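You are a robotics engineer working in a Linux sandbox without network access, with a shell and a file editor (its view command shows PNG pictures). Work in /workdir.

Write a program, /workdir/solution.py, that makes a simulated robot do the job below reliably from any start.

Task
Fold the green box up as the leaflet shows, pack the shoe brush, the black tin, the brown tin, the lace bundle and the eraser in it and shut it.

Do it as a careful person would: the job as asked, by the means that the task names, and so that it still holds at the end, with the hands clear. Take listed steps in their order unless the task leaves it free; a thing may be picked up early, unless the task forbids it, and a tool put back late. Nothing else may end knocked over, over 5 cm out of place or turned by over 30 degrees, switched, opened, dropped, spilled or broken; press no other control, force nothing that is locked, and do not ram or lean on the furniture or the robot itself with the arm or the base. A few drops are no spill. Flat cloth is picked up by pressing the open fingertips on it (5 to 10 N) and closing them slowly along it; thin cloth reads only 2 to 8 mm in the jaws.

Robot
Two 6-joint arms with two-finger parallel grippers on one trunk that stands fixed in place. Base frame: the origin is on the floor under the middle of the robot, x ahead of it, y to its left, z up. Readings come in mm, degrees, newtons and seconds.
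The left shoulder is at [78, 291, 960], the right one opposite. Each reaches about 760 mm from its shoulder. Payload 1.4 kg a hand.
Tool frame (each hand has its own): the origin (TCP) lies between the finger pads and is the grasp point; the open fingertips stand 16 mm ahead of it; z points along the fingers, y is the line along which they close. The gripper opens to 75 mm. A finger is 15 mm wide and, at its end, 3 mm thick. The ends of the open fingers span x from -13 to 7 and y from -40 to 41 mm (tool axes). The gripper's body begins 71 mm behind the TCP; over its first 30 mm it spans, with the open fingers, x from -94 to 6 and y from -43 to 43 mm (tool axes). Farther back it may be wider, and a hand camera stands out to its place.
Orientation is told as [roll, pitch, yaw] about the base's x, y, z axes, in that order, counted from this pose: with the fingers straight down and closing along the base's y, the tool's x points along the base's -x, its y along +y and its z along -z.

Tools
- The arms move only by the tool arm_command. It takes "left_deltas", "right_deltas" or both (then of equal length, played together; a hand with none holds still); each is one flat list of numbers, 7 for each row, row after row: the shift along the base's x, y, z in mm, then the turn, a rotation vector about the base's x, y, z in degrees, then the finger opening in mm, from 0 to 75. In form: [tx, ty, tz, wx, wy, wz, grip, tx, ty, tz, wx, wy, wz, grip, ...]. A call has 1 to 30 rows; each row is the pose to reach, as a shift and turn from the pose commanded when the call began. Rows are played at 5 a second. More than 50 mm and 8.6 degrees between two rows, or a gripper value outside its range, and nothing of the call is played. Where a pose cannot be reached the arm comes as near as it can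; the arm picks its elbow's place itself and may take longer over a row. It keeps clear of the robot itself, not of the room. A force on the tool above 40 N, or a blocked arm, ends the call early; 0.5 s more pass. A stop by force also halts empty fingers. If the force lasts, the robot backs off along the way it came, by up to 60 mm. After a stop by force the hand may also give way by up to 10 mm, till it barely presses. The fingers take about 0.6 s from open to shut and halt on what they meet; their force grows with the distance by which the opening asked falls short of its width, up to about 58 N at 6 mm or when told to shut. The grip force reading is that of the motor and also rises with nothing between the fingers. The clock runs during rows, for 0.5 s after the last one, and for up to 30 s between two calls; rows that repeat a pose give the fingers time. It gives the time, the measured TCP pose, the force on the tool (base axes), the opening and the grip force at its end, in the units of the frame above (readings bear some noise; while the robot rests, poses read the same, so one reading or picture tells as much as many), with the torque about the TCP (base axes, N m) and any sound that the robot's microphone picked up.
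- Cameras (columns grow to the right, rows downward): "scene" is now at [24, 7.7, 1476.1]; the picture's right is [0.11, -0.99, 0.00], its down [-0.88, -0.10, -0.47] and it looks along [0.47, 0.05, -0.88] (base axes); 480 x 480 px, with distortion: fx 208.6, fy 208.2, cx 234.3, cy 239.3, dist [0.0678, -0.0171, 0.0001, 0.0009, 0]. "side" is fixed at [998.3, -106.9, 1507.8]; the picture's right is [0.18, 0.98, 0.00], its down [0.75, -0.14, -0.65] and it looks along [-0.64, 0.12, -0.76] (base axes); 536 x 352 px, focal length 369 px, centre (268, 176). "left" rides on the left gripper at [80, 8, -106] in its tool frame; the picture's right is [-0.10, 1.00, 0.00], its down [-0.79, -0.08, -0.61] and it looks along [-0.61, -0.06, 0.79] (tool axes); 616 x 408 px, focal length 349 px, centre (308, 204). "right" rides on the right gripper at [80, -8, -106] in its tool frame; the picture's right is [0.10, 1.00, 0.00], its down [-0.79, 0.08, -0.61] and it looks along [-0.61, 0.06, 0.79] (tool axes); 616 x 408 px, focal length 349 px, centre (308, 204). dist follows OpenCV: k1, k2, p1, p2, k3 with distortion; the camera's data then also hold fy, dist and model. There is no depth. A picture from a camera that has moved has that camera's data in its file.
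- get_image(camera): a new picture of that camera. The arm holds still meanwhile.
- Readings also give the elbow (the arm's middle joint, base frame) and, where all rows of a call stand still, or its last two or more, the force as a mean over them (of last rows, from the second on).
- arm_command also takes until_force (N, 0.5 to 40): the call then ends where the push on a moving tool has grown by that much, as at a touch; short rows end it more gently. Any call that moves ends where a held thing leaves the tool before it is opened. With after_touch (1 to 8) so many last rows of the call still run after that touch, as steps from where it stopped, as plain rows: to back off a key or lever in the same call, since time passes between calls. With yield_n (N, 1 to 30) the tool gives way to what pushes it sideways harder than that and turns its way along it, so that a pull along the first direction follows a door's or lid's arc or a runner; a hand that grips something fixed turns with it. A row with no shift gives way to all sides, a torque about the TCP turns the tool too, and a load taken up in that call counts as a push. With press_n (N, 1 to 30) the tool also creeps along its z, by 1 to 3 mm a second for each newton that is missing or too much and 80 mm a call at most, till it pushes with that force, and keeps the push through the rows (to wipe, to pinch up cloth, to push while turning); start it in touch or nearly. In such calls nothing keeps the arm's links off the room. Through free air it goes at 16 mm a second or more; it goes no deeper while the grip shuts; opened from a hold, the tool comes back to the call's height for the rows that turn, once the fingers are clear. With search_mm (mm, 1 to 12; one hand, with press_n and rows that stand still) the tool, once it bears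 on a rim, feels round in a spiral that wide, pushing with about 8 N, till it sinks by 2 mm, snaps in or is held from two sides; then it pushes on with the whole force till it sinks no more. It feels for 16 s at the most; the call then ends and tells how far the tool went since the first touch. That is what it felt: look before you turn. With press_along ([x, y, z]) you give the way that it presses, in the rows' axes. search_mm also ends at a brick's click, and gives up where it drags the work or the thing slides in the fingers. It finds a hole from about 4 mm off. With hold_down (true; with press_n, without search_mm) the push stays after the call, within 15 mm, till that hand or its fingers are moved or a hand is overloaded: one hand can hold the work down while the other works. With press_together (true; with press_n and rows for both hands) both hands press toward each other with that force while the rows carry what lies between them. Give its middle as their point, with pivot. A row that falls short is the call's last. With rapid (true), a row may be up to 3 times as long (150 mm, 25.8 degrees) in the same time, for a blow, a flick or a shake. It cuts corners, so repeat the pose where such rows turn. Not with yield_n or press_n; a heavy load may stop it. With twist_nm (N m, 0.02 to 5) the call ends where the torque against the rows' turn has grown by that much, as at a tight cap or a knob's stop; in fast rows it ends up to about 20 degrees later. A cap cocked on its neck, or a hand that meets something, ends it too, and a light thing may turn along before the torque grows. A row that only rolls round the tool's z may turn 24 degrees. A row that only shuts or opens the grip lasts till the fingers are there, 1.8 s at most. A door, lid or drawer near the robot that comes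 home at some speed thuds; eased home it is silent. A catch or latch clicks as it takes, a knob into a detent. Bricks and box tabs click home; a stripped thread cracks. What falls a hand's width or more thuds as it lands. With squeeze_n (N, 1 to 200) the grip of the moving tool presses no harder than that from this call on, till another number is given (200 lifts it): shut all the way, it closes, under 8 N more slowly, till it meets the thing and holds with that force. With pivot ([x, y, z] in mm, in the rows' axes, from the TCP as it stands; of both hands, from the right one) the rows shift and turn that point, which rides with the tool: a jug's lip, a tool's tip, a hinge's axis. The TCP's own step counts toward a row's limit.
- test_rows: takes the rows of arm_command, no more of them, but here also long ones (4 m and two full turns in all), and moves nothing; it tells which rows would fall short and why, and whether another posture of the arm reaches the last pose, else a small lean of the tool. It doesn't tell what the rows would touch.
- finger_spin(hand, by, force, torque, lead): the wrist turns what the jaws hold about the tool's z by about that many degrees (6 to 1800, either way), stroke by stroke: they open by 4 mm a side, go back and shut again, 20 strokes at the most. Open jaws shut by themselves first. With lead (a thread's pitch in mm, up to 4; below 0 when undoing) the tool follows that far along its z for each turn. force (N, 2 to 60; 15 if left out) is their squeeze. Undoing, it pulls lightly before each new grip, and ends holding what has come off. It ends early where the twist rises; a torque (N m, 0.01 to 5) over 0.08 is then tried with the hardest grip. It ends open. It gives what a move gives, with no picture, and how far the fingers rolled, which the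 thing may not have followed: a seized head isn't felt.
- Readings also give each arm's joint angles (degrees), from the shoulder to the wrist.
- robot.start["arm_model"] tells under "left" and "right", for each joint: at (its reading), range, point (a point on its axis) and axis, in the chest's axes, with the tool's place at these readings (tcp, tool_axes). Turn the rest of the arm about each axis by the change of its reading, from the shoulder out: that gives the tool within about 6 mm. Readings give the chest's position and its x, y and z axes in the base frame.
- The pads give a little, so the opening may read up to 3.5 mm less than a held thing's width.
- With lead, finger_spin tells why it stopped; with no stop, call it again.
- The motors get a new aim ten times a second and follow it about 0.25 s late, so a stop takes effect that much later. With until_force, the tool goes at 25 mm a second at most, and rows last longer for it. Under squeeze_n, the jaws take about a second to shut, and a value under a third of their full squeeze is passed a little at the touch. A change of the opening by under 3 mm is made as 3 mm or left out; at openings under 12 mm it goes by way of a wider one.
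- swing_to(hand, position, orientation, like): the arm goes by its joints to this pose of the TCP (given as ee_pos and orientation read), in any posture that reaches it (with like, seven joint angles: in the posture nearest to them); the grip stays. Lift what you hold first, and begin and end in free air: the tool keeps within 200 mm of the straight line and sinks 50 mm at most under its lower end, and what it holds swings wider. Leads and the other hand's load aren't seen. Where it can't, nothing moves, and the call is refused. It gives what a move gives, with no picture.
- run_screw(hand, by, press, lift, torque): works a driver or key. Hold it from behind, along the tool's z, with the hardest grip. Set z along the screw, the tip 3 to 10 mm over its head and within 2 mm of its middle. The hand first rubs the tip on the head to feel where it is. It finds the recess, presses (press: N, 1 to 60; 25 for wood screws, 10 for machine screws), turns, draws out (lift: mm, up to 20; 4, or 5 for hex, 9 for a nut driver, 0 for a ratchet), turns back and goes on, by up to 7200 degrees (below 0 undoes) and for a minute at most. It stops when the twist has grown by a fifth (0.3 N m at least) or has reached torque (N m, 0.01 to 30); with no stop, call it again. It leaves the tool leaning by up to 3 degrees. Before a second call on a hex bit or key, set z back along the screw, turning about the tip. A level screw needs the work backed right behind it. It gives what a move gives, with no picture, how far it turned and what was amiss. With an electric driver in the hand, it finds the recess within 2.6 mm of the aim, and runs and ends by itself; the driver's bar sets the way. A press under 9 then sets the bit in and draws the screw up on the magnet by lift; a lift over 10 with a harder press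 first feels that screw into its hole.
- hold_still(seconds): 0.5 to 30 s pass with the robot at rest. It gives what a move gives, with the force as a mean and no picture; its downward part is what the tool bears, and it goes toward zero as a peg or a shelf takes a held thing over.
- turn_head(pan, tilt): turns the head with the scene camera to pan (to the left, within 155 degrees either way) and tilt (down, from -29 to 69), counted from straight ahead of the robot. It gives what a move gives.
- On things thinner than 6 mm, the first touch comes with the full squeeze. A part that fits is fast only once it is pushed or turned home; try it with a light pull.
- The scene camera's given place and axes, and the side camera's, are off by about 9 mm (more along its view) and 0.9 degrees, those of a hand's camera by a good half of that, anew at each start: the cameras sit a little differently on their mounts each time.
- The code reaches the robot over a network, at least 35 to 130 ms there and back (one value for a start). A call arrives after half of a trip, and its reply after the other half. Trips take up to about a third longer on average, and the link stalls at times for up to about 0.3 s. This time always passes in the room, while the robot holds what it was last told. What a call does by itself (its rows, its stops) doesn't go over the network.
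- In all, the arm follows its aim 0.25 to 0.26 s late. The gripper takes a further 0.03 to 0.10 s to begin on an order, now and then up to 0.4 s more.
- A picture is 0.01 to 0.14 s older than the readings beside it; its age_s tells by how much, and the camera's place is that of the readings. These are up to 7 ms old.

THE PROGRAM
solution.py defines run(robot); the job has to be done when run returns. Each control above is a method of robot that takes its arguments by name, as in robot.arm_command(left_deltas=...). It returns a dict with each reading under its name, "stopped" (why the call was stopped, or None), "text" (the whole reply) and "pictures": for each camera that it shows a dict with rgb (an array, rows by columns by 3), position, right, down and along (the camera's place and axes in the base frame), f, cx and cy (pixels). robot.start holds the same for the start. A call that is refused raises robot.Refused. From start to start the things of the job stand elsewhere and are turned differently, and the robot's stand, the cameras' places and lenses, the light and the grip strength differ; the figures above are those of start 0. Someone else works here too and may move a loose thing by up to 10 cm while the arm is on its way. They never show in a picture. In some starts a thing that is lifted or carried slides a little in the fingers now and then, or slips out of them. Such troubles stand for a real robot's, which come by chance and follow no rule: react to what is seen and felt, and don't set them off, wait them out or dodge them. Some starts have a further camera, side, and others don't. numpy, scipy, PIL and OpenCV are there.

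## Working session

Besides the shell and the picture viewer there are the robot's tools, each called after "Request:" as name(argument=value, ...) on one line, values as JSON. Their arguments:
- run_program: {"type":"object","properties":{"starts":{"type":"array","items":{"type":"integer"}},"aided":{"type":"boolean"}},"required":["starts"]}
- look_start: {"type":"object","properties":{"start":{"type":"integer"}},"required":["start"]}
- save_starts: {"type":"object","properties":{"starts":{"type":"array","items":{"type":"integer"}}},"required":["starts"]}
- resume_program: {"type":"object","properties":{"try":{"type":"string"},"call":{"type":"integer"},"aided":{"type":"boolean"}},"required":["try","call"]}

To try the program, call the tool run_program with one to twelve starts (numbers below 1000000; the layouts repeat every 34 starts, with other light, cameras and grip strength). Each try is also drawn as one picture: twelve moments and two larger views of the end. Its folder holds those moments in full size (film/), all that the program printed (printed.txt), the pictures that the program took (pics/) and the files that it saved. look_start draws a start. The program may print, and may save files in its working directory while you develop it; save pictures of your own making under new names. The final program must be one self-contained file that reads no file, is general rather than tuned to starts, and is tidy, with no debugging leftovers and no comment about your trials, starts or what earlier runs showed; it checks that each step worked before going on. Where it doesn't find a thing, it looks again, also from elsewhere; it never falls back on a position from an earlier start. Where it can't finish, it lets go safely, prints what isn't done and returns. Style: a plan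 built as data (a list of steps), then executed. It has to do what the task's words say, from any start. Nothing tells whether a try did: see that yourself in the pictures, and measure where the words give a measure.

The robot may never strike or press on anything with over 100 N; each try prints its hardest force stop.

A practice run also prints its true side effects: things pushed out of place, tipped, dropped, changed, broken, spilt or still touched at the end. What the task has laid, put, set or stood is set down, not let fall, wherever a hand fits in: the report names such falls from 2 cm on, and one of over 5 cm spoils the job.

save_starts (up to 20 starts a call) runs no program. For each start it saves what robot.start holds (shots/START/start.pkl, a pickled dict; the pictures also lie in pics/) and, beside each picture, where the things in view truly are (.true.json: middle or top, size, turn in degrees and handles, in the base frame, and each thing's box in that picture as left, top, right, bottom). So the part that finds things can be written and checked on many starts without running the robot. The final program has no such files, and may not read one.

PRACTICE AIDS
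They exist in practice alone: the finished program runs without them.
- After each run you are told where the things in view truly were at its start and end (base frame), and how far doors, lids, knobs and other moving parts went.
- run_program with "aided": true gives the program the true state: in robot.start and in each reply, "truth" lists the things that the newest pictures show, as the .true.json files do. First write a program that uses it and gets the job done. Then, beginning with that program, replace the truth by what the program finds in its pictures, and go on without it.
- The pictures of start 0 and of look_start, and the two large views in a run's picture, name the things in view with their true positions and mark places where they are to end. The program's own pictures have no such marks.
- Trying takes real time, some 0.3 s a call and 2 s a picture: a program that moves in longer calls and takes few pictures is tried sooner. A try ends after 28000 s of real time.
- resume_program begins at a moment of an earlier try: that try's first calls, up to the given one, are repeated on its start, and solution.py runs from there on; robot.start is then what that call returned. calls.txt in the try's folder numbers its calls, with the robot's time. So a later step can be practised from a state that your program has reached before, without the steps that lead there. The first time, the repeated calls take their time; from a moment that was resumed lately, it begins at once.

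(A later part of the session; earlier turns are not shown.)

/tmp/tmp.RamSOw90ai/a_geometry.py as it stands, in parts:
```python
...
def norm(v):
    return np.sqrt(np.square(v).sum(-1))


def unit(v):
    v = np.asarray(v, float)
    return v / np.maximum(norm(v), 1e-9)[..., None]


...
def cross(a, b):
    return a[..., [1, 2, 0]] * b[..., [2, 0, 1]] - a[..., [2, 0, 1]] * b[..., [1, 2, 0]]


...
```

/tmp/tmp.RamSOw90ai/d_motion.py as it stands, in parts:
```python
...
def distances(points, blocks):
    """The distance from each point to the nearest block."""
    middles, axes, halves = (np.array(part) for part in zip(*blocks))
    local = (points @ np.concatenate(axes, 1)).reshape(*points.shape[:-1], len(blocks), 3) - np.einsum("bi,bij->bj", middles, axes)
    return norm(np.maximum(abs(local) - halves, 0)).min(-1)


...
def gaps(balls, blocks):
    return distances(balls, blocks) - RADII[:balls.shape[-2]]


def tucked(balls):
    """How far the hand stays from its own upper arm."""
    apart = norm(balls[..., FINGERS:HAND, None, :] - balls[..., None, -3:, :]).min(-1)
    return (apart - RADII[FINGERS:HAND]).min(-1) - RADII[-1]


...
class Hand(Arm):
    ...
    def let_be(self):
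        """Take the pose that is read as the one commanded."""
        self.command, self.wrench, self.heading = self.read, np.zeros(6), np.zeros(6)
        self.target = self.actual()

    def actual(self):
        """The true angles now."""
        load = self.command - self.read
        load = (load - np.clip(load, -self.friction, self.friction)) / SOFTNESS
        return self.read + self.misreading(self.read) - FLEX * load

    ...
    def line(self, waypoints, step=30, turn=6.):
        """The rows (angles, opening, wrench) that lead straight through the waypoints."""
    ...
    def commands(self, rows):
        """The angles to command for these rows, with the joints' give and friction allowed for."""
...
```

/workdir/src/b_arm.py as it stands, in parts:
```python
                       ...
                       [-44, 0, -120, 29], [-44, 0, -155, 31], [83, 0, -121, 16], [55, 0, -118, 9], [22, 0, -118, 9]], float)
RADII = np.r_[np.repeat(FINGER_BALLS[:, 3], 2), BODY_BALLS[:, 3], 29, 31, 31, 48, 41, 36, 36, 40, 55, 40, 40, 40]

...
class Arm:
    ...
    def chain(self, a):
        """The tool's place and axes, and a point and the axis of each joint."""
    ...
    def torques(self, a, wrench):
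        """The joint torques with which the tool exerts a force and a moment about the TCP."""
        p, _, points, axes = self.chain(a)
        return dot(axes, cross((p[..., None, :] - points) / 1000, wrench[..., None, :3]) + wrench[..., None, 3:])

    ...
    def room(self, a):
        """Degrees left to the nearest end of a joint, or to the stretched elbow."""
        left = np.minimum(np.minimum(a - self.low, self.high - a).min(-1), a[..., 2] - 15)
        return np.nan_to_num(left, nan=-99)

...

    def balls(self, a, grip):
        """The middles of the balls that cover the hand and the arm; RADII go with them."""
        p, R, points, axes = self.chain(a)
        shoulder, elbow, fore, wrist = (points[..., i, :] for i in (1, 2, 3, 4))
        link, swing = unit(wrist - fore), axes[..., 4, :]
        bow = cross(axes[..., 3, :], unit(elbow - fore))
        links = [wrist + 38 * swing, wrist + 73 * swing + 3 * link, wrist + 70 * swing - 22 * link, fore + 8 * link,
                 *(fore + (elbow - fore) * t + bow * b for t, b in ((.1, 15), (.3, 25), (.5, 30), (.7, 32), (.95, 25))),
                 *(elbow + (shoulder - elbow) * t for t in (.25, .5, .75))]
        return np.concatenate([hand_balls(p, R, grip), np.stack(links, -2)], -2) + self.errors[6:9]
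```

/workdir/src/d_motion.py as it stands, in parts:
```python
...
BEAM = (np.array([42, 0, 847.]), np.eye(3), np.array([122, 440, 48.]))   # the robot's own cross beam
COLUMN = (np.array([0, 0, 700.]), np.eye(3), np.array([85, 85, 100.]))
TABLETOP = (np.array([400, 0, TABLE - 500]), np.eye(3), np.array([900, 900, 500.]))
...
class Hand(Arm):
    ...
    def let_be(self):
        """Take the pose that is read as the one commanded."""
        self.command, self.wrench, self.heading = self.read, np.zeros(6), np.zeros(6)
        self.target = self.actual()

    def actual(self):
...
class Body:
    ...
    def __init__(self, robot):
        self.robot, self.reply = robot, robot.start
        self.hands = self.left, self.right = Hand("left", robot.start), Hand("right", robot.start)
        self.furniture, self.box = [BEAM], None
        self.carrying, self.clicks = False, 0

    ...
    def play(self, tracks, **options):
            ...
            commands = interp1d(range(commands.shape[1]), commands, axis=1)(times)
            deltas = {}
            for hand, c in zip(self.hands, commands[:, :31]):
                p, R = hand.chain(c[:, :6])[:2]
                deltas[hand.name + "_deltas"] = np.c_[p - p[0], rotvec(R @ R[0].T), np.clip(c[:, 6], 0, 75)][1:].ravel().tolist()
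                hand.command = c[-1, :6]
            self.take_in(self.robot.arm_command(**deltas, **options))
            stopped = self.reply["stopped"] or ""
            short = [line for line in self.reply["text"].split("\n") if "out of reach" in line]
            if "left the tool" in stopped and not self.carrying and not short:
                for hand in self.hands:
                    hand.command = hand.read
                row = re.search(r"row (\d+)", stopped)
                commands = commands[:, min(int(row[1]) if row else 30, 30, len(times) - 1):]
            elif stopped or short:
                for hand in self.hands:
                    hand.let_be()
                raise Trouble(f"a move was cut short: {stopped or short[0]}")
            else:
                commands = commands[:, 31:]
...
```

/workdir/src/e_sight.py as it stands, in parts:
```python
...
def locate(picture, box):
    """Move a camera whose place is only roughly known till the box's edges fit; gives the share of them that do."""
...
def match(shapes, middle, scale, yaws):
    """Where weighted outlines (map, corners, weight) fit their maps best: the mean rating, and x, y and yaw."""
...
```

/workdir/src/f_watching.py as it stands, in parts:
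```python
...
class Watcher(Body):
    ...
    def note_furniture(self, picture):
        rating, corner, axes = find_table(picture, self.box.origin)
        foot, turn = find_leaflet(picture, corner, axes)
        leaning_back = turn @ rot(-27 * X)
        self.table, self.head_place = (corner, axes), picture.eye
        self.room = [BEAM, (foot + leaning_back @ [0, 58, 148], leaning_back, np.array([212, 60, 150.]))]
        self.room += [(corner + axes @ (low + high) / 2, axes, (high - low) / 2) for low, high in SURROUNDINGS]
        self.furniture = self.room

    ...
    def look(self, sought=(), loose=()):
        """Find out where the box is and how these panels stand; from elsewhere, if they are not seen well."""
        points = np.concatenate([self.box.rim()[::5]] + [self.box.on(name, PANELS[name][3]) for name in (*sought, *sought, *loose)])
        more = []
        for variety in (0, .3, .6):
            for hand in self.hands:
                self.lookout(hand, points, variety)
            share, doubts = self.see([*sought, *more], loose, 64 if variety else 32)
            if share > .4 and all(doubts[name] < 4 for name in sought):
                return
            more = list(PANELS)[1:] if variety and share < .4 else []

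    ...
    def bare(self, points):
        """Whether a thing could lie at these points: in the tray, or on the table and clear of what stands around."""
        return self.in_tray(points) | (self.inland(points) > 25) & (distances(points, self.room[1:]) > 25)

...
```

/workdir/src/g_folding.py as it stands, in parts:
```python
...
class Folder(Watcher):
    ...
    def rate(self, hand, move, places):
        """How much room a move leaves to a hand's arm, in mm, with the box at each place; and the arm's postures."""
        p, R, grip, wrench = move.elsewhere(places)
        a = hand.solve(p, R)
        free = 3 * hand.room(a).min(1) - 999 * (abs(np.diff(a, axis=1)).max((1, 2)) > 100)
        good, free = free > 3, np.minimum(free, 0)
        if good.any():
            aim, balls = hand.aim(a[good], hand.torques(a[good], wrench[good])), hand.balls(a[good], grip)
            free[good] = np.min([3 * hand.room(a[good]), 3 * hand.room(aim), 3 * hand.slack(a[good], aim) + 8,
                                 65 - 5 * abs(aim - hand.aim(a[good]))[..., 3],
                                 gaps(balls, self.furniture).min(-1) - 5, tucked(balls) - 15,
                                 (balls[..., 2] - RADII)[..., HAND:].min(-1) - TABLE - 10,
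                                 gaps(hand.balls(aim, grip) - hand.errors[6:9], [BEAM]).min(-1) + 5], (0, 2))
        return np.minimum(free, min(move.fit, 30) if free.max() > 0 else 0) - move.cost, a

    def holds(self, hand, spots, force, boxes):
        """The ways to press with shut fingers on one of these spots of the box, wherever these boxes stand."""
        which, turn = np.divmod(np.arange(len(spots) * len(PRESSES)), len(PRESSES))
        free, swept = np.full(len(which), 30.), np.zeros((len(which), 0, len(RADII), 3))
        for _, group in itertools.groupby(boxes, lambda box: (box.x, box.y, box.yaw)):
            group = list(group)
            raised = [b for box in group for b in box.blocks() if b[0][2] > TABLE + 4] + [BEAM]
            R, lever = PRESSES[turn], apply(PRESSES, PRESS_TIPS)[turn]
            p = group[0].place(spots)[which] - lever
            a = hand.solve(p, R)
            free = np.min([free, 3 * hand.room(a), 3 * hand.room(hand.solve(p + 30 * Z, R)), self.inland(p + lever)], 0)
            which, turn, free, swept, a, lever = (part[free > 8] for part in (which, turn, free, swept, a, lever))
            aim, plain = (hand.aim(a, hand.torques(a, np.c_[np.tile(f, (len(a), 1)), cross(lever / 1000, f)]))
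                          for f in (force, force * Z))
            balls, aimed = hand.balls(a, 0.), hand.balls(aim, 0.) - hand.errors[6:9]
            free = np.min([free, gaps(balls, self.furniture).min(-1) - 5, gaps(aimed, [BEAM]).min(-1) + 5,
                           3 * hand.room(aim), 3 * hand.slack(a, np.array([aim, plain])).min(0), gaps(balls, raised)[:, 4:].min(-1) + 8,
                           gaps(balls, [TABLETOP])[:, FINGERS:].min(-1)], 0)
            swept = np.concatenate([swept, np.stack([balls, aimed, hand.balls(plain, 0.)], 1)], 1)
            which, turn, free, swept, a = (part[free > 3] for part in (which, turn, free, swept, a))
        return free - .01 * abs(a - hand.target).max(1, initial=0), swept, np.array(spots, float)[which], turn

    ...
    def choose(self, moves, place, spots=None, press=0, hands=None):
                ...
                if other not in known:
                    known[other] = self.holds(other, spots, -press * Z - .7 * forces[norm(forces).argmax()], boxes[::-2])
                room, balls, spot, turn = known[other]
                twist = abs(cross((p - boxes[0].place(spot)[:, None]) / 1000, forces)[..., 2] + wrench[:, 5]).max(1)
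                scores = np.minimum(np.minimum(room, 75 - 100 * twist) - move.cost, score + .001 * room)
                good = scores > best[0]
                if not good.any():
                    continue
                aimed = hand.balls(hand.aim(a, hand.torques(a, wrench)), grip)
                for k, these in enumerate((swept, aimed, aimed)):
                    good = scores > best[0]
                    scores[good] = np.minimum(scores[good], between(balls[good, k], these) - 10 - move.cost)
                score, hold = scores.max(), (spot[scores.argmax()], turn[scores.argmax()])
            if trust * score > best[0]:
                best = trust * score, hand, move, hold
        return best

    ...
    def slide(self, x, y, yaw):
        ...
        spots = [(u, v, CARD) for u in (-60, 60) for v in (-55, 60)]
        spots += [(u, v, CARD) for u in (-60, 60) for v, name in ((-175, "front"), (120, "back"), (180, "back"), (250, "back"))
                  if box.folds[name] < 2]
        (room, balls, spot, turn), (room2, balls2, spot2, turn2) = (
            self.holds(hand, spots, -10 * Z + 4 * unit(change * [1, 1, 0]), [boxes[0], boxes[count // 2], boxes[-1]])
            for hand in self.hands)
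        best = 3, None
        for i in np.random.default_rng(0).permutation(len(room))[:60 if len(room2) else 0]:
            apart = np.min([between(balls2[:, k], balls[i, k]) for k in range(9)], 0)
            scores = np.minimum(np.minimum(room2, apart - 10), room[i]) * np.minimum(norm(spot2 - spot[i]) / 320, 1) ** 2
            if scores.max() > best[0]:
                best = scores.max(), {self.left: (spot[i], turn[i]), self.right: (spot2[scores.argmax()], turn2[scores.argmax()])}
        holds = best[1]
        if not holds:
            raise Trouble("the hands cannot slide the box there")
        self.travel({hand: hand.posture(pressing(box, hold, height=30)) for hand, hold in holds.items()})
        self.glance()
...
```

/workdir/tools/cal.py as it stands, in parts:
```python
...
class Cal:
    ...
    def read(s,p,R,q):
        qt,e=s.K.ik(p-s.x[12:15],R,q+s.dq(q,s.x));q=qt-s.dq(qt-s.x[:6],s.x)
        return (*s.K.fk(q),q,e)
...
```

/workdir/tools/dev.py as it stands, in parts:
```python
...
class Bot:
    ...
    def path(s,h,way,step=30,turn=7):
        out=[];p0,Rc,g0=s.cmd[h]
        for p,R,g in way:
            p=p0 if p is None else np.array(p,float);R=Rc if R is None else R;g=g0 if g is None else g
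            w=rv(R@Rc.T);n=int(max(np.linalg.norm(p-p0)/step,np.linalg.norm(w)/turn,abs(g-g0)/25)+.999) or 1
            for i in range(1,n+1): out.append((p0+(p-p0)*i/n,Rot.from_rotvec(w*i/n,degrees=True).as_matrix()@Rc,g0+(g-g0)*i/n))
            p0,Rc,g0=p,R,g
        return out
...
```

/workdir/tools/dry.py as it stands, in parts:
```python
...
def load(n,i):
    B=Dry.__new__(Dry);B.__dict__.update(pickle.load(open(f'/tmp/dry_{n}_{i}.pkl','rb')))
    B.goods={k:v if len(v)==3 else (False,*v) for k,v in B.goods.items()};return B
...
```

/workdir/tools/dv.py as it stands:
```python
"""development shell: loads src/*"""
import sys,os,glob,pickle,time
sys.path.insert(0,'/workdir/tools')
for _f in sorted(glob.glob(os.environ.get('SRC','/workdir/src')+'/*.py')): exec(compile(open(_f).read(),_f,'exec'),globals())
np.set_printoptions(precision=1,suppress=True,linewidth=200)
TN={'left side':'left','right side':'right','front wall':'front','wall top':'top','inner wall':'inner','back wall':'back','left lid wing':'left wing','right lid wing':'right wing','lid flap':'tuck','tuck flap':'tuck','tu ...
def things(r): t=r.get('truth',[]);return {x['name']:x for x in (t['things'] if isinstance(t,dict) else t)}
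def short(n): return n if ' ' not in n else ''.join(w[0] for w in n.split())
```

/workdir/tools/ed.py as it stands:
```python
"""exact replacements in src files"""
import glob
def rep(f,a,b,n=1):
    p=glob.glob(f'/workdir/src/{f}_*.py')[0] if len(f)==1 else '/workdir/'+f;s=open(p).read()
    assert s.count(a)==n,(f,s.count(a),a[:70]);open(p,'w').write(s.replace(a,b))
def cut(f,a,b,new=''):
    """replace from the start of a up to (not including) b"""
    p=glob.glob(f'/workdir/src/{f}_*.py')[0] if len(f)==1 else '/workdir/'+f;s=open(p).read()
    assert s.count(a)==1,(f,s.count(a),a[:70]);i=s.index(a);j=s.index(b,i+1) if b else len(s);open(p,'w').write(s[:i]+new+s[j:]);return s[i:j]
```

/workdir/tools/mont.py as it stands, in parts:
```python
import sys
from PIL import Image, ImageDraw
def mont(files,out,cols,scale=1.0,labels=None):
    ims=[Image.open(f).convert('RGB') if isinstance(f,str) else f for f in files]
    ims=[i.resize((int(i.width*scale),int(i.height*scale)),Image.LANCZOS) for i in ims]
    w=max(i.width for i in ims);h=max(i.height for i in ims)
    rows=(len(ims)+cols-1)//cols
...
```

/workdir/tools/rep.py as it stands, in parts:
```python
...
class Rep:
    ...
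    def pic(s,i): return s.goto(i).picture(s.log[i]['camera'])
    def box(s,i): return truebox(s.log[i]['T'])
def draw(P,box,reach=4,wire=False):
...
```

```bash
cd /workdir; sed -n 1,60p runs/081_start24/log.txt | cut -c1-170 | awk '/^4 fold/{exit} {print}'; grep -v '^    #' runs/081_start12/log.txt | cut -c1-170 | awk '/^9 fold/{p=1} p' | head -70
```

```text
  #84 see 0.96 p23 [309. 225.  40.] e [-0.  2. -1.] 
  #88 ready [309. 225.  40.] e [-0.  2. -1.] 
0 bend the right side off the table #88 t=186 real=220 cpu=13 rows=687
  go l30 [spanning, right, -70, -1, 0] None
    #95 l lag [ 2.2 -3.3 -1.5] g74.8
    #97 l lag [ 0.9 -2.1 -1.1] g67.9
    #99 l lag [ 2.6 -4.4 -1.4] g65.6 right=29
    #102 l lag [ 4.5 -3.2  0.2] g50.4 right=6
    #104 l lag [-0.6 -1.3 -0.9] g75.0 right=10
    #106 l lag [-1.2 -1.9 -0.2] g75.0
  #112 see 0.97 p37 ~1.9 [310. 225.  40.] e [ 1.  0. -1.] right=10+0 
1 raise the right side #112 t=222 real=279 cpu=15 rows=794
  go l30 [lifting, right, right, (154.4, -70), 1, 0, 0, ((153, 6),)] (array([-40., -60.]), 347)
  #135 see 0.85 p43 ~0.9 [310. 225.  40.] e [ 2.  1. -0.] right=92+1 rbe=-32+53 
2 bend the left side off the table #135 t=266 real=351 cpu=16 rows=919
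  go l17 [spanning, left, -70, 1, 0] None
  #140 see 0.83 p46 [310. 225.  40.] e [ 3. -6. -1.] rbe=-32+53 
  #153 see 0.90 p49 ~1.1 [310. 225.  40.] e [ 1.  1. -0.] left=10-1 rbe=-32+53 
3 raise the left side #153 t=301 real=402 cpu=17 rows=1026
  shift [-32.  -5.  38.]
  go l30 [carrying, right, -40, -15, -1] None
  #157 see 0.88 p52 [310. 225.  40.] e [ 0.  0. -0.] rbe=-32+53 
  #167 see 0.90 p55 [279. 220.  78.] e [ 3.  0. -1.] rbe=-32+53 
  go r20 [lifting, left, left, (-154.4, -70), -1, 0, 0, ((153, 6),)] (array([ 40., -20.]), 423)
  #173 see 0.89 p58 [279. 220.  78.] e [ 1. -0. -0.] rbe=-32+53 
  #191 see 0.87 p61 ~0.7 [280. 219.  78.] e [ 4.  1. -1.] left=87-1 rbe=-32+53 
9 fold the left back ear in #381 t=774 real=1144 cpu=58 rows=2417
  shift [153. -73.  -7.]
  go l30 [carrying, right, 0, 0, -1] None
  #385 see 0.78 p130 [293. 164.  69.] e [-5.  2.  0.] top=78+14 inner=101-14 rbe=70+14 
  #396 see 0.92 p133 [447.  91.  62.] e [-4.  3.  1.] top=79+14 inner=100-14 rbe=70+14 
  go r13 [pinching, left back ear, (-143.0, 132.0), 14.999999999999998, -1, 146, {left: 87}] (array([ 65., -50.]), 267)
  #401 see 0.90 p136 [447.  91.  62.] e [-4.  6.  1.] top=79+14 inner=100-14 rbe=70+14 
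  #417 see 0.92 p139 ~1.3 [446.  90.  62.] e [-4.  4.  1.] top=79+14 inner=100-14 lbe=87+1 rbe=70+13 
10 raise the back wall #417 t=870 real=1302 cpu=84 rows=2641
raise the back wall: the hands find no room to work
  #422 see 0.91 p142 ~0.6 [446.  90.  62.] e [-4.  4.  1.] top=79+14 back=0-1 rbe=70+13 
  go r20 [carrying, front, 0, 30, 1] None
  #427 see 0.88 p145 [446.  90.  62.] e [-7.  4.  1.] top=79+14 inner=100-14 rbe=70+12 
   ! 429 ['heard: click, click']
  #439 see 0.88 p148 ~0.8 [490.  63.  43.] e [-3.  1.  1.] top=77+16 inner=102-16 lid=23-20 
  go r3 [carrying, left, -35, -30, -1] None
  #443 see 0.85 p151 [490.  63.  43.] e [-4.  1.  1.] top=77+16 inner=102-16 back=-0+15 
  #455 see 0.86 p154 ~0.7 [485.  62.  46.] e [-4.  1.  0.] top=77+16 inner=102-16 back=9+13 lid=23-17 
11 raise the lid #455 t=982 real=1510 cpu=129 rows=2822
  go l22 [swinging, tuck, (60, 362), -1, 20, -20, 40] (array([-101.5,  -60. ]), 318)
  #460 see 0.88 p157 [485.  62.  46.] e [-4.  3.  1.] top=77+16 inner=102-16 lid=23-16 rfe=90-8 
  #472 see 0.90 p160 ~1.3 [486.  63.  46.] e [-4.  4.  1.] top=77+16 inner=102-16 lid=20-4 rfe=90-8 
12 fold the right wing in #472 t=1030 real=1580 cpu=130 rows=2973
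  shift [-13. -63.  -3.]
  go r30 [carrying, left, -40, -30, -1] None
  #477 see 0.92 p163 [486.  63.  46.] e [-3.  5.  1.] top=77+16 inner=102-16 rfe=90-8 
  #487 see 0.92 p166 [470.   3.  44.] e [-3.  1.  0.] top=77+16 inner=102-16 rfe=90-8 
  go l11 [pinching, right wing, (136.0, 289), -98.0, -1.0, 162, {back: 65, tuck: -25}] (array([-45., -35.]), 44)
  #492 see 0.91 p169 [470.   3.  44.] e [-3.  3.  0.] top=77+16 inner=102-16 rfe=90-8 
  #509 see 0.95 p172 ~1.0 [471.   3.  43.] e [-3.  2.  1.] top=77+16 inner=102-16 rfe=90-8 rw=94+0 
13 fold the left wing in #509 t=1109 real=1714 cpu=141 rows=3189
  shift [-156.  -53.  -68.]
  go l30 [carrying, right, -40, -30, -1] None
  #515 see 0.95 p175 [471.   3.  43.] e [-2.  1.  0.] top=77+16 inner=102-16 rfe=90-9 
  #525 see 0.94 p178 [320. -44. -24.] e [-1.  1.  1.] top=77+16 inner=102-16 rfe=90-8 
  go l14 [pinching, left wing, (-136.0, 289), -70.0, -1.0, 100, {tuck: 0}] (array([ 45., -35.]), 82)
  #530 see 0.86 p181 [320. -44. -24.] e [-0.  5.  1.] top=77+16 inner=102-16 rfe=90-8 
  #545 see 0.92 p184 ~0.7 [320. -44. -24.] e [-2.  3.  1.] top=77+16 inner=102-16 lw=58-1 
  shift [65. 83. 25.]
  go r30 [carrying, right, -40, 15, 1] None
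  #549 see 0.89 p187 [320. -44. -24.] e [-4.  3.  1.] top=77+16 inner=102-16 
  #559 see 0.94 p190 [388.  39.   1.] e [-3.  5.  1.] top=77+16 inner=102-16 
  go l14 [pinching, left wing, (-136.0, 289), -66.0, -1.0, 162, {tuck: -25}] (array([  0., -35.]), 70)
  #564 see 0.93 p193 [388.  39.   1.] e [-4.  6.  1.] top=77+16 inner=102-16 
  #579 see 0.94 p196 ~0.6 [388.  41.   1.] e [-2.  6.  1.] top=77+16 inner=102-16 lw=91-0 
14 fold the tuck in #579 t=1259 real=1960 cpu=156 rows=3624
  shift [-10.  -0.  -4.]
  go l30 [carrying, left, -40, -15, 1] None
  #586 see 0.68 p199 [388.  41.   1.] e [-4.  2.  0.] top=77+16 inner=102-16 
  #597 see 0.89 p202 [381.  44.  -3.] e [-3.  5.  1.] top=77+16 inner=102-15 
  go l26 [pinching, tuck, (0, 345), -50, -1, 130, {}] (array([ 0., 10.]), 187)
  #603 see 0.90 p205 [381.  44.  -3.] e [-2.  4.  1.] top=77+16 inner=102-15 
  #620 see 0.89 p208 ~0.7 [382.  45.  -3.] e [-3.  4.  1.] top=77+16 inner=102-15 tuck=76+0 
15 pack the shoe brush #620 t=1342 real=2085 cpu=165 rows=3856
   miss shoe  p209
   miss shoe  p211
   miss shoe  p213
pack the shoe brush: the shoe brush does not lie still
  #641 see 0.88 p218 [382.  45.  -3.] e [-6.  4.  0.] top=77+16 inner=102-15 
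  #647 fetch right 34 lean [7, 7]
pack the shoe brush: the right hand cannot reach that
  #652 see 0.88 p223 [382.  45.  -3.] e [-3.  4.  0.] top=77+16 inner=102-15 
  #657 fetch right 34 lean [7, 7]
pack the shoe brush: the right hand cannot reach that
  #662 see 0.88 p228 [382.  45.  -3.] e [-4.  5.  0.] top=77+16 inner=102-15 
  #667 fetch right 34 lean [7, 7]
pack the shoe brush: the right hand cannot reach that
  #672 see 0.88 p233 [382.  45.  -3.] e [-4.  5.  0.] top=77+15 inner=102-15 
  #676 fetch right 34 lean [7, 7]
pack the shoe brush: the right hand cannot reach that
```

```bash
cd /workdir; f(){ grep -v '^    #' runs/$1/log.txt | grep -v ' see ' | cut -c1-${3:-150} | sed 's/ real=.*//; s/(array(\[/(/; s/\.\]), /;/; s/99999999999[0-9]*//'| awk "/^$2 /{p=1} p"; }; f 081_start17 15 | head -40; echo; grep -v '^    #' runs/081_start7/log.txt | cut -c1-170 | awk '/^20 /{p=1} p' | head -50; grep -h -A7 '^8 roll' runs/081_start{12,1}/log.txt | cut -c1-140
```

```text
15 pack the shoe brush #761 t=1590
   spot shoe  p250 [-14. -17.] 0
   miss shoe  p251
   spot shoe  p252 [-11. -14.] 0
   spot shoe  p253 [-12.  -5.] 5
  #771 fetch right 34 lean [29, 28]
   spot shoe  p257 [ -8. -15.] 0
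  put at [ 38. -38.  14.] -4 slot [ 28 -36   0]
16 pack the black tin #791 t=1642
   spot black p261 [-15. -22.] 0
   spot black p262 [-18. -12.] 0
  #796 fetch right 55 lean [42, 28]
pack the black tin: the fingers did not get hold of the black tin
   spot black p266 [-13. -14.] 0
   spot black p267 [-19. -18.] 0
  #810 fetch right 55 lean [42, 28]
pack the black tin: the fingers did not get hold of the black tin
   spot black p271 [-17. -17.] 0
   spot black p272 [-17. -18.] 0
  #823 fetch right 55 lean [49, 35]
pack the black tin: a move was cut short: right hand out of reach, approached as far as the arm can: row 1 (row 1: the arm can't take that pose from t
   miss black p279
   miss black p280
   miss black p281
   miss black p282
   miss black p284
   miss black p285
   miss black p286
   miss black p287
   miss black p288
   miss black p289
   miss black p290
   miss black p291
   miss black p292
   miss black p293
   miss black p294
   miss black p295
   miss black p296
   miss black p297
   miss black p298

20 shut the lid #920 t=1834 real=2749 cpu=220 rows=5406
  shift [-48. 100.  16.]
  go l30 [carrying, left, 0, -15, 1] None
  #935 see 0.92 p319 [354. 168.  28.] e [ 3.  1. -1.] rbe=-48+129 
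  go l23 [shutting, 50, -1, 15, -30] (array([-90., -89.]), 487)
   ! 950 ['stopped in row 6 (left hand): the force on the tool passed its limit at 40 N (the readings are from after the ']
shut the lid: a move was cut short: stopped in row 6 (left hand): the force on the tool passed its limit at 40 N (the readings are from after the stop); the commanded pos
  #958 see 0.89 p325 ~1.0 ~1.2 [314. 206.  20.] e [ 4. -1. -0.] back=46+2 lid=36-3 
  go l21 [shutting, 50, -1, 15, -10] (array([-60., -89.]), 341)
   ! 972 ['stopped in row 7 (left hand): the force on the tool passed its limit at 46 N (the readings are from after the ']
shut the lid: a move was cut short: stopped in row 7 (left hand): the force on the tool passed its limit at 46 N (the readings are from after the stop); the commanded pos
  #978 see 0.86 p331 ~0.8 ~0.9 [299. 190. -18.] e [ 4.  0. -0.] back=46+2 lid=40-2 
  go l16 [shutting, -50, -1, 0, -10] (array([101.5, -60. ]), 356)
   ! 994 ['stopped in row 6 (left hand): the force on the tool passed its limit at 45 N (the readings are from after the ']
shut the lid: a move was cut short: stopped in row 6 (left hand): the force on the tool passed its limit at 45 N (the readings are from after the stop); the commanded pos
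  #1002 see 0.82 p337 ~0.9 ~0.9 [291. 232. -24.] e [ 5. -1. -0.] lid=43-1 rbe=-49+130 
  go l14 [shutting, 0, -1, 0, -10] (array([101.5, -60. ]), 500)
  #1007 see 0.81 p340 [291. 232. -24.] e [ 7. -1. -0.] rbe=-49+130 
   ! 1018 ['stopped in row 5 (left hand): the force on the tool passed its limit at 40 N (the readings are from after the ']
shut the lid: a move was cut short: stopped in row 5 (left hand): the force on the tool passed its limit at 40 N (the readings are from after the stop); the commanded pos
  #1026 see 0.93 p343 ~5.0 ~5.0 [288. 238. -24.] e [ 5. -1. -0.] back=86+1 lid=81-1 tuck=92-25 rbe=-48+130 
  #1029 see 0.95 p346 ~5.6 ~5.6 [288. 238. -24.] e [ 6.  1. -0.] back=86+4 lid=81-3 tuck=92-25 
  #1035 see 0.92 p349 ~5.8 ~5.8 [288. 238. -24.] e [ 6.  2. -0.] back=86+3 lid=81-4 tuck=92-25 
shut the lid: the hands find no room to work
  #1040 see 0.91 p352 ~3.7 ~3.6 [288. 238. -24.] e [ 4. -2. -0.] back=86-2 lid=81+3 tuck=92-25 
8 roll the front wall over its ears and lock it #268 t=596 real=875 cpu=35 rows=1892
  shift [-18. 132.  45.]
  go l30 [carrying, right, -40, -15, -1] None
  go r22 [rolling, -65, -1, 20] (array([60., 40.]), 122)
roll the front wall over its ears and lock it: a move was cut short: left hand out of reach, approached as far as the arm can: row 1 (row 1:
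  #307 see 0.75 p97 ~2.2 ~7.5 [298. 157.  67.] e [-4.  2.  1.] front=52+7 top=57-20 inner=10+14 rbe=70+16 
  #310 see 0.79 p100 ~0.9 ~6.7 [298. 157.  67.] e [-7.  2.  1.] front=52-2 inner=10+11 rbe=70+16 
  #313 see 0.83 p103 ~0.9 ~6.6 [298. 157.  67.] e [-7.  2.  1.] front=52-2 inner=10+6 rbe=70+16 
--
8 roll the front wall over its ears and lock it #319 t=655 real=934 cpu=35 rows=2031
  go r16 [rolling, -65, -1, 20] (array([-20.,  40.]), 423)
  #325 see 0.85 p97 [390. 210.  50.] e [-9.  2. -2.] right=76+10 
   ! 344 ['heard: click, click']
  #352 see 0.91 p100 ~1.5 ~15.0 [394. 210.  49.] e [-13.   3.  -0.] front=90+0 inner=89-1 rfe=90-9 
  #358 see 0.91 p103 ~0.8 ~15.0 [394. 210.  49.] e [-14.   3.  -0.] front=90-0 inner=89-0 rfe=90-9 
  #364 see 0.90 p106 ~1.2 ~12.3 [394. 210.  49.] e [-14.   1.  -0.] front=90+0 inner=89+5 rfe=90-9 
9 fold the left back ear in #364 t=731 real=1041 cpu=39 rows=2281
```

```bash
cd /workdir; for n in 1 4 5 7 12 17; do echo "== $n"; grep -E '^[a-z]|^   !' runs/081_start$n/log.txt | grep -v 'click, click' | cut -c1-190 | uniq -c | head -12; done
```

```text
== 1
      1 fold the right front ear in: a move was cut short: right hand out of reach, approached as far as the arm can: row 8 (row 8: the arm would meet the other arm; short by 29.0 mm and 3.0 degrees
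      1 fold the left wing in: a move was cut short: left hand out of reach, approached as far as the arm can: row 11 (row 11: the arm would meet the other arm; short by 3.0 mm and 4.0 degrees)
      1    ! 531 ['stopped in row 6 (left hand): the arm was blocked (arm near the other arm); the commanded pose is now the meas']
      1 fold the left wing in: a move was cut short: left hand out of reach, approached as far as the arm can: row 10 (row 10: the arm would meet the other arm; short by 5.0 mm and 5.0 degrees)
      1 pack the brown tin: a move was cut short: right hand out of reach, approached as far as the arm can: row 1 (row 1: the arm can't take that pose from this posture; short by 0.0 mm and 4.0 deg
      1 pack the lace bundle: the fingers did not get hold of the lace bundle
      1 pack the lace bundle: the right hand cannot reach that
== 4
      1 fold the left wing in: the fingers did not get hold of the card
== 5
      1 fold the right front ear in: a move was cut short: left hand out of reach, approached as far as the arm can: row 16 (row 16: the arm would meet the other arm; short by 21.0 mm and 3.0 degree
      1 roll the front wall over its ears and lock it: a move was cut short: left hand out of reach, approached as far as the arm can: row 1 (row 1: the arm would meet the robot's body; short by 5.0
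      6 fold the left back ear in: the hands find no room to work
      1 stopped at 9: could not fold the left back ear in
== 7
      1    ! 144 ['stopped in row 7 (left hand): the force on the tool passed its limit at 40 N (the readings are from after the ']
      1 bend the left side off the table: a move was cut short: stopped in row 7 (left hand): the force on the tool passed its limit at 40 N (the readings are from after the stop); the commanded pos
      1 fold the right back ear in: the fingers did not get hold of the card
      1 roll the front wall over its ears and lock it: a move was cut short: left hand out of reach, approached as far as the arm can: row 1 (row 1: the arm would meet the robot's body; short by 4.0
      1 raise the back wall: the hands find no room to work
      2 pack the shoe brush: the shoe brush does not lie still
      1    ! 950 ['stopped in row 6 (left hand): the force on the tool passed its limit at 40 N (the readings are from after the ']
      1 shut the lid: a move was cut short: stopped in row 6 (left hand): the force on the tool passed its limit at 40 N (the readings are from after the stop); the commanded pose is now the measure
      1    ! 972 ['stopped in row 7 (left hand): the force on the tool passed its limit at 46 N (the readings are from after the ']
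      1 shut the lid: a move was cut short: stopped in row 7 (left hand): the force on the tool passed its limit at 46 N (the readings are from after the stop); the commanded pose is now the measure
      1    ! 994 ['stopped in row 6 (left hand): the force on the tool passed its limit at 45 N (the readings are from after the ']
      1 shut the lid: a move was cut short: stopped in row 6 (left hand): the force on the tool passed its limit at 45 N (the readings are from after the stop); the commanded pose is now the measure
== 12
      1 roll the front wall over its ears and lock it: a move was cut short: left hand out of reach, approached as far as the arm can: row 1 (row 1: the arm would meet the robot's body; short by 7.0
      1 roll the front wall over its ears and lock it: the fingers did not get hold of the front wall
      1 roll the front wall over its ears and lock it: the hands find no clear way
      1 raise the back wall: the hands find no room to work
      1 pack the shoe brush: the shoe brush does not lie still
      5 pack the shoe brush: the right hand cannot reach that
      1 stopped at 15: could not pack the shoe brush
== 17
      1    ! 161 ['stopped in row 5 (left hand): the force on the tool passed its limit at 40 N (the readings are from after the ']
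      1 raise the left side: a move was cut short: stopped in row 5 (left hand): the force on the tool passed its limit at 40 N (the readings are from after the stop); the commanded pose is now the 
      5 raise the front wall: the finger slipped off the card's edge
      1 fold the left wing in: a move was cut short: left hand out of reach, approached as far as the arm can: row 1 (row 1: the arm would meet the other arm; short by 9.0 mm and 1.0 degrees)
      1 fold the left wing in: a move was cut short: left hand out of reach, approached as far as the arm can: row 10 (row 10: the arm would meet the other arm; short by 6.0 mm and 2.0 degrees)
      2 pack the black tin: the fingers did not get hold of the black tin
      1 pack the black tin: a move was cut short: right hand out of reach, approached as far as the arm can: row 1 (row 1: the arm can't take that pose from this posture; short by 0.0 mm and 4.0 deg
      3 pack the black tin: the black tin is nowhere to be seen
      1 stopped at 16: could not pack the black tin
```

```bash
cd /workdir; cat > /tmp/c.py <<'E'
import sys;sys.path.insert(0,'/workdir/tools')
from shell import *
import __main__
for f in sorted(glob.glob('/workdir/runs/0[78]*/stop_*.pkl')):
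    was,tracks,text,now=pickle.load(open(f,'rb'))
    m=[l for l in text.split('\n') if 'out of reach' in l]
    if not m: continue
    why=re.search(r'\(row (\d+): (.*?);(.*?)\)',m[0]);row=int(why[1])
    count=max(map(len,tracks.values()))
    C=[np.array(h.commands(tracks[h.name]+tracks[h.name][-1:]*(count-len(tracks[h.name])))) if h.name in tracks else np.array([np.r_[h.command,h.grip]]*count) for h in was]
    b=[h.balls(c[:,:6],c[:,6])-h.errors[6:9] for h,c in zip(was,C)]
    D=norm(b[0][:,:,None]-b[1][:,None])-RADII[:,None]-RADII
    d=D.min((1,2));k=min(row-1,count-1);i,j=np.unravel_index(D[k].argmin(),D[k].shape)
    h=0 if m[0].startswith('left') else 1;g=gaps(b[h],[BEAM,COLUMN])
    print(f[14:].replace('_start','/').replace('/stop_',' ')[:-4],m[0][0],why[2][-14:],why[3][10:].replace(' degrees',''),f'row {row}/{count}',list(tracks),'arms',d[k].round(),(int(i),int(j)),'min',d.min().round(),'beam',g[k].min().round(),g[k].argmin(),g.min().round(),'tuck',tucked(b[h])[k].round(),'room',was[h].room(C[h][:,:6])[k].round(1))
print(FINGERS,HAND,len(RADII))
E
./py /tmp/c.py
```

```text
073/2 8 l e robot's body 8.0 mm and 6.0 row 22/14 ['left'] arms 235.0 (29, 36) min 194.0 beam 68.0 16 68.0 tuck 131.0 room 16.8
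081/1 200 r  the other arm 29.0 mm and 3.0 row 8/9 ['right'] arms -13.0 (17, 28) min -13.0 beam 37.0 20 37.0 tuck 293.0 room 27.2
081/1 525 l  the other arm 3.0 mm and 4.0 row 11/44 ['left', 'right'] arms 28.0 (28, 34) min 10.0 beam 59.0 3 29.0 tuck 117.0 room 33.6
081/1 526 r  the other arm 24.0 mm and 3.0 row 1/4 ['left', 'right'] arms 31.0 (28, 35) min 31.0 beam 63.0 38 63.0 tuck 262.0 room 53.6
081/1 527 r  the other arm 24.0 mm and 3.0 row 1/4 ['left', 'right'] arms 32.0 (28, 35) min 32.0 beam 63.0 38 63.0 tuck 262.0 room 53.6
081/1 528 r  the other arm 20.0 mm and 3.0 row 1/4 ['left', 'right'] arms 32.0 (28, 35) min 32.0 beam 63.0 38 63.0 tuck 262.0 room 53.6
081/1 550 l  the other arm 5.0 mm and 5.0 row 10/40 ['left', 'right'] arms 29.0 (29, 35) min 15.0 beam 57.0 3 29.0 tuck 107.0 room 20.8
081/1 551 r  the other arm 31.0 mm and 5.0 row 1/4 ['left', 'right'] arms 36.0 (29, 35) min 36.0 beam 69.0 38 69.0 tuck 252.0 room 62.1
081/1 552 r  the other arm 28.0 mm and 5.0 row 1/4 ['left', 'right'] arms 38.0 (29, 35) min 38.0 beam 69.0 38 69.0 tuck 252.0 room 62.0
081/1 553 r  the other arm 21.0 mm and 3.0 row 1/4 ['left', 'right'] arms 38.0 (29, 35) min 38.0 beam 69.0 38 69.0 tuck 252.0 room 62.0
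081/1 721 r m this posture 0.0 mm and 4.0 row 1/5 ['right'] arms 175.0 (11, 29) min 175.0 beam 65.0 38 65.0 tuck 283.0 room 57.7
081/12 295 l e robot's body 7.0 mm and 1.0 row 1/2 ['right', 'left'] arms 72.0 (28, 16) min 72.0 beam 3.0 21 3.0 tuck 115.0 room 17.2
081/12 296 l e robot's body 34.0 mm and 6.0 row 1/4 ['right', 'left'] arms 42.0 (28, 16) min 42.0 beam 15.0 21 15.0 tuck 120.0 room 17.0
081/12 297 l e robot's body 34.0 mm and 6.0 row 1/4 ['right', 'left'] arms 37.0 (28, 16) min 37.0 beam 15.0 21 15.0 tuck 120.0 room 17.0
081/12 298 l e robot's body 34.0 mm and 6.0 row 1/4 ['right', 'left'] arms 43.0 (28, 16) min 43.0 beam 14.0 21 14.0 tuck 120.0 room 17.0
081/17 685 l  the other arm 9.0 mm and 1.0 row 1/5 ['left', 'right'] arms 36.0 (28, 35) min 28.0 beam 86.0 1 75.0 tuck 128.0 room 23.9
081/17 696 l  the other arm 6.0 mm and 2.0 row 10/12 ['left'] arms 31.0 (28, 34) min 31.0 beam 83.0 1 80.0 tuck 104.0 room 11.0
081/17 833 r m this posture 0.0 mm and 4.0 row 1/5 ['right'] arms 161.0 (17, 31) min 161.0 beam 47.0 38 47.0 tuck 293.0 room 21.3
081/17 964 r e robot's body 26.0 mm and 3.0 row 8/9 ['right'] arms 118.0 (38, 17) min 100.0 beam 87.0 0 87.0 tuck 185.0 room 33.1
081/17 965 r e robot's body 12.0 mm and 4.0 row 1/5 ['right'] arms 97.0 (38, 17) min 70.0 beam 83.0 0 49.0 tuck 209.0 room 35.8
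081/24 301 r  the other arm 20.0 mm and 2.0 row 22/14 ['right'] arms -6.0 (6, 29) min -6.0 beam 34.0 18 34.0 tuck 271.0 room 20.5
081/5 14 l e robot's body 3.0 mm and 3.0 row 25/19 ['left'] arms 255.0 (29, 36) min 149.0 beam 70.0 16 56.0 tuck 123.0 room 9.6
081/5 15 l e robot's body 9.0 mm and 2.0 row 8/10 ['left'] arms 401.0 (28, 35) min 222.0 beam 64.0 38 57.0 tuck 74.0 room 22.4
081/5 220 l  the other arm 21.0 mm and 3.0 row 16/18 ['left'] arms -3.0 (36, 29) min -3.0 beam 57.0 38 57.0 tuck 147.0 room 13.2
081/5 271 r  the other arm 8.0 mm and 0.0 row 1/15 ['right'] arms 2.0 (36, 30) min 2.0 beam 4.0 12 4.0 tuck 251.0 room 13.0
081/5 387 l e robot's body 5.0 mm and 1.0 row 1/2 ['right', 'left'] arms 48.0 (29, 28) min 48.0 beam 6.0 24 6.0 tuck 129.0 room 20.7
081/5 388 l e robot's body 36.0 mm and 7.0 row 1/4 ['right', 'left'] arms 26.0 (28, 16) min 26.0 beam 8.0 24 8.0 tuck 129.0 room 20.8
081/5 389 l e robot's body 37.0 mm and 7.0 row 1/4 ['right', 'left'] arms 25.0 (28, 16) min 25.0 beam 8.0 24 8.0 tuck 129.0 room 20.8
081/5 390 l e robot's body 37.0 mm and 7.0 row 1/4 ['right', 'left'] arms 24.0 (28, 16) min 24.0 beam 8.0 24 8.0 tuck 129.0 room 20.8
081/7 361 l e robot's body 4.0 mm and 1.0 row 1/2 ['right', 'left'] arms 72.0 (29, 28) min 72.0 beam 6.0 24 6.0 tuck 160.0 room 30.9
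081/7 362 l e robot's body 38.0 mm and 7.0 row 1/4 ['right', 'left'] arms 44.0 (28, 16) min 44.0 beam 14.0 24 14.0 tuck 164.0 room 31.8
081/7 363 l e robot's body 37.0 mm and 7.0 row 1/4 ['right', 'left'] arms 41.0 (28, 16) min 41.0 beam 13.0 24 13.0 tuck 164.0 room 31.7
081/7 364 l e robot's body 40.0 mm and 7.0 row 1/4 ['right', 'left'] arms 41.0 (28, 16) min 41.0 beam 13.0 24 13.0 tuck 164.0 room 31.7
18 27 39
```

```bash
cd /workdir; cat > /tmp/c.py <<'E'
import sys;sys.path.insert(0,'/workdir/tools')
from shell import *
def get(k):
    r,s,n=re.split('[/ ]',k);was,tracks,text,now=pickle.load(open(f'/workdir/runs/{r}_start{s}/stop_{n}.pkl','rb'))
    count=max(map(len,tracks.values()));c0=[h.command for h in was]
    C=[np.array(h.commands(tracks[h.name]+tracks[h.name][-1:]*(count-len(tracks[h.name])))) if h.name in tracks else np.array([np.r_[h.command,h.grip]]*count) for h in was]
    return was,C,text,now,c0
print(get('081/1 721')[0][1].low.round(),get('081/1 721')[0][1].high.round())
for k in ('081/1 721','081/17 833'):
    was,C,text,now,c0=get(k);print(c0[1].round(1),C[1][0].round(1),C[1][-1].round(1),now[1].read.round(1));print([l for l in text.split('\n') if 'out of reach' in l][0][60:])
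for k,h in (('073/2 8',0),('081/5 14',0),('081/5 15',0),('081/17 964',1),('081/17 965',1)):
    was,C,text,now,c0=get(k);b=was[h].balls(now[h].read,75.);d=norm(b[:,:2]-[0,0])-RADII;i=d.argmin();d2=norm(b[:,:2]-was[h].foot[:2])-RADII;j=d2[:31].argmin()
    print(k,now[h].read.round(),C[h][-1].round(),'mast',i,b[i].round(),d[i].round(),'base',j,b[j].round(),d2[j].round())
for k,row in (('081/1 525',10),('081/1 550',9),('081/17 685',0),('081/17 696',9)):
    was,C,text,now,c0=get(k);l,r=was;bl=l.balls(C[0][row,:6],30.)-l.errors[6:9];p,R,pts,ax=r.chain(C[1][row,:6]);e=unit(pts[2]-pts[3]);bow=cross(ax[3],e)
    print(k,C[0][row,:6].round(),[((bl[i]-pts[3])@np.c_[e,bow,ax[3]]).round() for i in (28,29,22,23)],norm(pts[2]-pts[3]).round())
E
./py /tmp/c.py
```

```text
[-148. -178.  -12.  -74.  -88. -118.] [173.  28. 161. 102.  88. 118.]
[ 48.6 -37.   72.7  19.4   6.3 -10.7] [ 48.6 -37.   72.7  19.4   6.3 -10.7  64. ] [ 48.6 -37.   72.7  19.4   6.3 -10.7  64. ] [ 48.4 -39.3  72.6  17.4   6.6 -10.6]
ow 1 (row 1: the arm can't take that pose from this posture; short by 0.0 mm and 4.0 degrees)
[ 45.2 -19.2  36.3  47.1  22.7 -35.9] [ 45.2 -19.2  36.3  47.1  22.7 -35.9  64. ] [ 45.2 -19.2  36.3  47.1  22.7 -35.9  64. ] [ 45.  -20.9  34.6  46.8  23.3 -35.8]
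ow 1 (row 1: the arm can't take that pose from this posture; short by 0.0 mm and 4.0 degrees)
073/2 8 [-99. -96. 109.  83.  40.  74.] [-100.  -95.  110.   85.   39.   78.   75.] mast 28 [  14.    0. 1082.] -17.0 base 15 [  91.  123. 1004.] 165.0
081/5 14 [-98. -98.  91.  90.  26.  25.] [-110.  -92.  107.   92.   38.   65.   75.] mast 29 [  18.   -7. 1211.] -12.0 base 24 [ 110.  161. 1149.] 132.0
081/5 15 [ -65. -142.  132.   80.   35.   91.] [ -57. -147.  135.   77.   33.  100.   75.] mast 28 [ 127.  160. 1121.] 173.0 base 30 [  87.  244. 1160.] 14.0
081/17 964 [ 95. -81.  83.  70. -35. -58.] [100. -79.  83.  69. -36. -57.  75.] mast 30 [  24.   12. 1206.] -21.0 base 30 [  24.   12. 1206.] 266.0
081/17 965 [ 95. -80.  83.  70. -35. -59.] [ 97. -69.  81.  57. -35. -91.  75.] mast 30 [  24.   14. 1204.] -20.0 base 30 [  24.   14. 1204.] 268.0
081/1 525 [-63. -90. 103.  68.   9.  32.] [array([183.,  36.,  99.]), array([195.,  57., 105.]), array([131.,   7., 159.]), array([154.,  33., 166.])] 252.0
081/1 550 [-65. -77.  91.  81.  13.  23.] [array([166.,  15., 101.]), array([186.,  30., 102.]), array([122.,  12., 173.]), array([154.,  26., 172.])] 252.0
081/17 685 [-57. -82.  88.  78.   7.  29.] [array([201.,  75., 104.]), array([215.,  95., 110.]), array([163.,  40., 171.]), array([187.,  64., 175.])] 252.0
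081/17 696 [-62. -73.  75.  91.  11.  17.] [array([176.,  30., 102.]), array([192.,  50., 104.]), array([143.,   7., 176.]), array([169.,  29., 175.])] 252.0
```

```bash
cd /workdir; cat > /tmp/c.py <<'E'
import sys;sys.path.insert(0,'/workdir/tools')
from shell import *
for f in ('081_start1/stop_721','081_start5/stop_387'):
    t=pickle.load(open(f'/workdir/runs/{f}.pkl','rb'))[2];print([l for l in t.split('\n') if not re.match('(left|right|chest|head|time)[_ ](ee|ori|for|ft|grip|joi|elb|pos|ax|pan|s)',l)])
E
./py /tmp/c.py; grep -E '^#(71[7-9]|72[0-3]) ' runs/081_start1/detail.txt | cut -c1-150;  grep -E '^ *(719|720|721|722)\b' runs/081_start1/calls.txt | cut -c1-260; grep -E '^#(83[1-4]) ' runs/081_start17/detail.txt | cut -c1-150
```

```text
['left_mean force: [0.17, -0.16, 0.25]', 'right_mean force: [0.2, -0.18, -0.05]', "right hand out of reach, approached as far as the arm can: row 1 (row 1: the arm can't take that pose from this posture; short by 0.0 mm and 4.0 degrees)", 'stops so far: 1']
["left hand out of reach, approached as far as the arm can: row 1 (row 1: the arm would meet the robot's body; short by 5.0 mm and 1.0 degrees)"]
#719 r lag [ 5.1 -3.4  4.7] F [0. 0. 0.] dev [ 0.1  0.8 -1.   0.3 -0.2 -0.1] g53.7/17 |
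#720 r lag [ 2.  -1.9  0.3] F [ 0.  0. -3.] dev [ 0.   2.1  0.   2.1 -0.3 -0.2] g53.7/17 |
#721 r lag [0. 0. 0.] F [0. 0. 0.] dev [0. 0. 0. 0. 0. 0.] g63.7/0 |
#722 r lag [ 0.6 -1.2  3.1] F [0. 0. 0.] dev [ 0.   1.1 -4.7  6.5 -0.4 -0.1] g74.8/0 |
#723 r lag [17.2 -8.9 26.9] F [0. 0. 0.] dev [-0.3 -0.4 -6.7  7.   0.  -0.4] g74.8/0 |
719 1451.3 s arm_command
720 1453.3 s arm_command
721 1454.8 s arm_command
722 1456.2 s arm_command
#831 r lag [ 2.4 -0.8  5.9] F [0. 0. 0.] dev [ 0.2 -0.   0.4 -0.5 -0.1 -0.1] g53.5/19 |
#832 r lag [ 0.7 -0.  -0.3] F [ 0.  0. -3.] dev [ 0.3  1.5  1.9  0.2 -0.8  0. ] g53.4/20 |
#833 r lag [0. 0. 0.] F [0. 0. 0.] dev [0. 0. 0. 0. 0. 0.] g64.4/0 |
#834 r lag [ 1.2 -0.5  3.9] F [0. 0. 0.] dev [ 0.2  3.5 -9.4  9.  -0.6 -0.1] g75.0/0 |
```

```bash
cd /workdir; cat > /tmp/e.py <<'E'
import sys;sys.path.insert(0,'/workdir/tools')
from ed import *
rep('b','29, 31, 31, 48, 41, 36, 36, 40, 55, 40, 40, 40]','29, 31, 31, 48, 41, 36, 44, 55, 66, 40, 40, 40]')
rep('d','''COLUMN = (''','''MAST = (np.array([-45, 0, 1200.]), np.eye(3), np.array([30, 30, 310.]))
COLUMN = (''')
rep('d','self.furniture, self.box = [BEAM], None','self.furniture, self.box = [BEAM, MAST], None')
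rep('f','self.room = [BEAM, (foot','self.room = [BEAM, MAST, (foot')
rep('d','''        self.command, self.wrench, self.heading = self.read, np.zeros(6), np.zeros(6)
        self.target = self.actual()
''','''        self.command = self.read
        self.stay()

    def stay(self):
        """Take the pose that the arm has got to as the one that it is meant to have."""
        self.target, self.wrench, self.heading = self.actual(), np.zeros(6), np.zeros(6)
''')
rep('d','''            short = [line for line in self.reply["text"].split("\\n") if "out of reach" in line]
''','''            short = [line for line in self.reply["text"].split("\\n") if "out of reach" in line and any(
                float(mm) > 12 or float(degrees) > 7 for mm, degrees in re.findall(r"short by ([\\d.]+) mm and ([\\d.]+)", line))]
''')
rep('d','''                for hand in self.hands:
                    hand.let_be()
                raise''','''                for hand in self.hands:
                    hand.let_be() if stopped or any(line.startswith(hand.name) for line in short) else hand.stay()
                raise''')
rep('b','''    def balls(self, a, grip):''','''    def aimed_balls(self, aim, grip):
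        """The balls as the robot reckons them for a command, when it keeps clear of itself."""
        return self.balls(aim, grip) - self.errors[6:9]

    def balls(self, a, grip):''')
rep('g','gaps(hand.balls(aim, grip) - hand.errors[6:9], [BEAM]).min(-1) + 5]','gaps(hand.aimed_balls(aim, grip), [BEAM]).min(-1) + 3]')
rep('g','''            balls, aimed = hand.balls(a, 0.), hand.balls(aim, 0.) - hand.errors[6:9]
''','''            balls, aimed = hand.balls(a, 0.), hand.aimed_balls(aim, 0.)
''')
rep('g','gaps(aimed, [BEAM]).min(-1) + 5,','gaps(aimed, [BEAM]).min(-1),')
rep('g','''            swept = np.concatenate([swept, np.stack([balls, aimed, hand.balls(plain, 0.)], 1)], 1)
''','''            hovering = hand.aimed_balls(hand.aim(a), 0.) + 30 * Z
            swept = np.concatenate([swept, np.stack([balls, aimed, hand.aimed_balls(plain, 0.), hovering], 1)], 1)
''')
rep('g','''                aimed = hand.balls(hand.aim(a, hand.torques(a, wrench)), grip)
                for k, these in enumerate((swept, aimed, aimed)):''','''                aimed = hand.aimed_balls(hand.aim(a, hand.torques(a, wrench)), grip)
                for k, these in enumerate((swept, aimed, aimed, aimed[[0, -1]])):''')
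rep('g','for k in range(9)], 0)','for k in range(balls.shape[1])], 0)')
rep('f','(distances(points, self.room[1:]) > 25)','(distances(points, self.room[2:]) > 25)')
E
./py /tmp/e.py; grep -h "out of reach" runs/081*/log.txt | sed 's/.*can: //' | cut -c1-130 | grep -v '^row [0-9]* (row [0-9]*: [^;]*; short by [0-9.]* mm and [0-9.]* degrees)$' | head -5
cat > /tmp/c.py <<'E'
import sys;sys.path.insert(0,'/workdir/tools')
from rep import *
R=Rep('081_start24');ims=[]
for i in (40,41,42,109,110,111):
    P=R.pic(i);t=R.box(i);locate(P,t);ims.append(draw(P,t))
mont(ims,'v/a.png',3,.8)
E
./py /tmp/c.py
```

```text
(no output)
```

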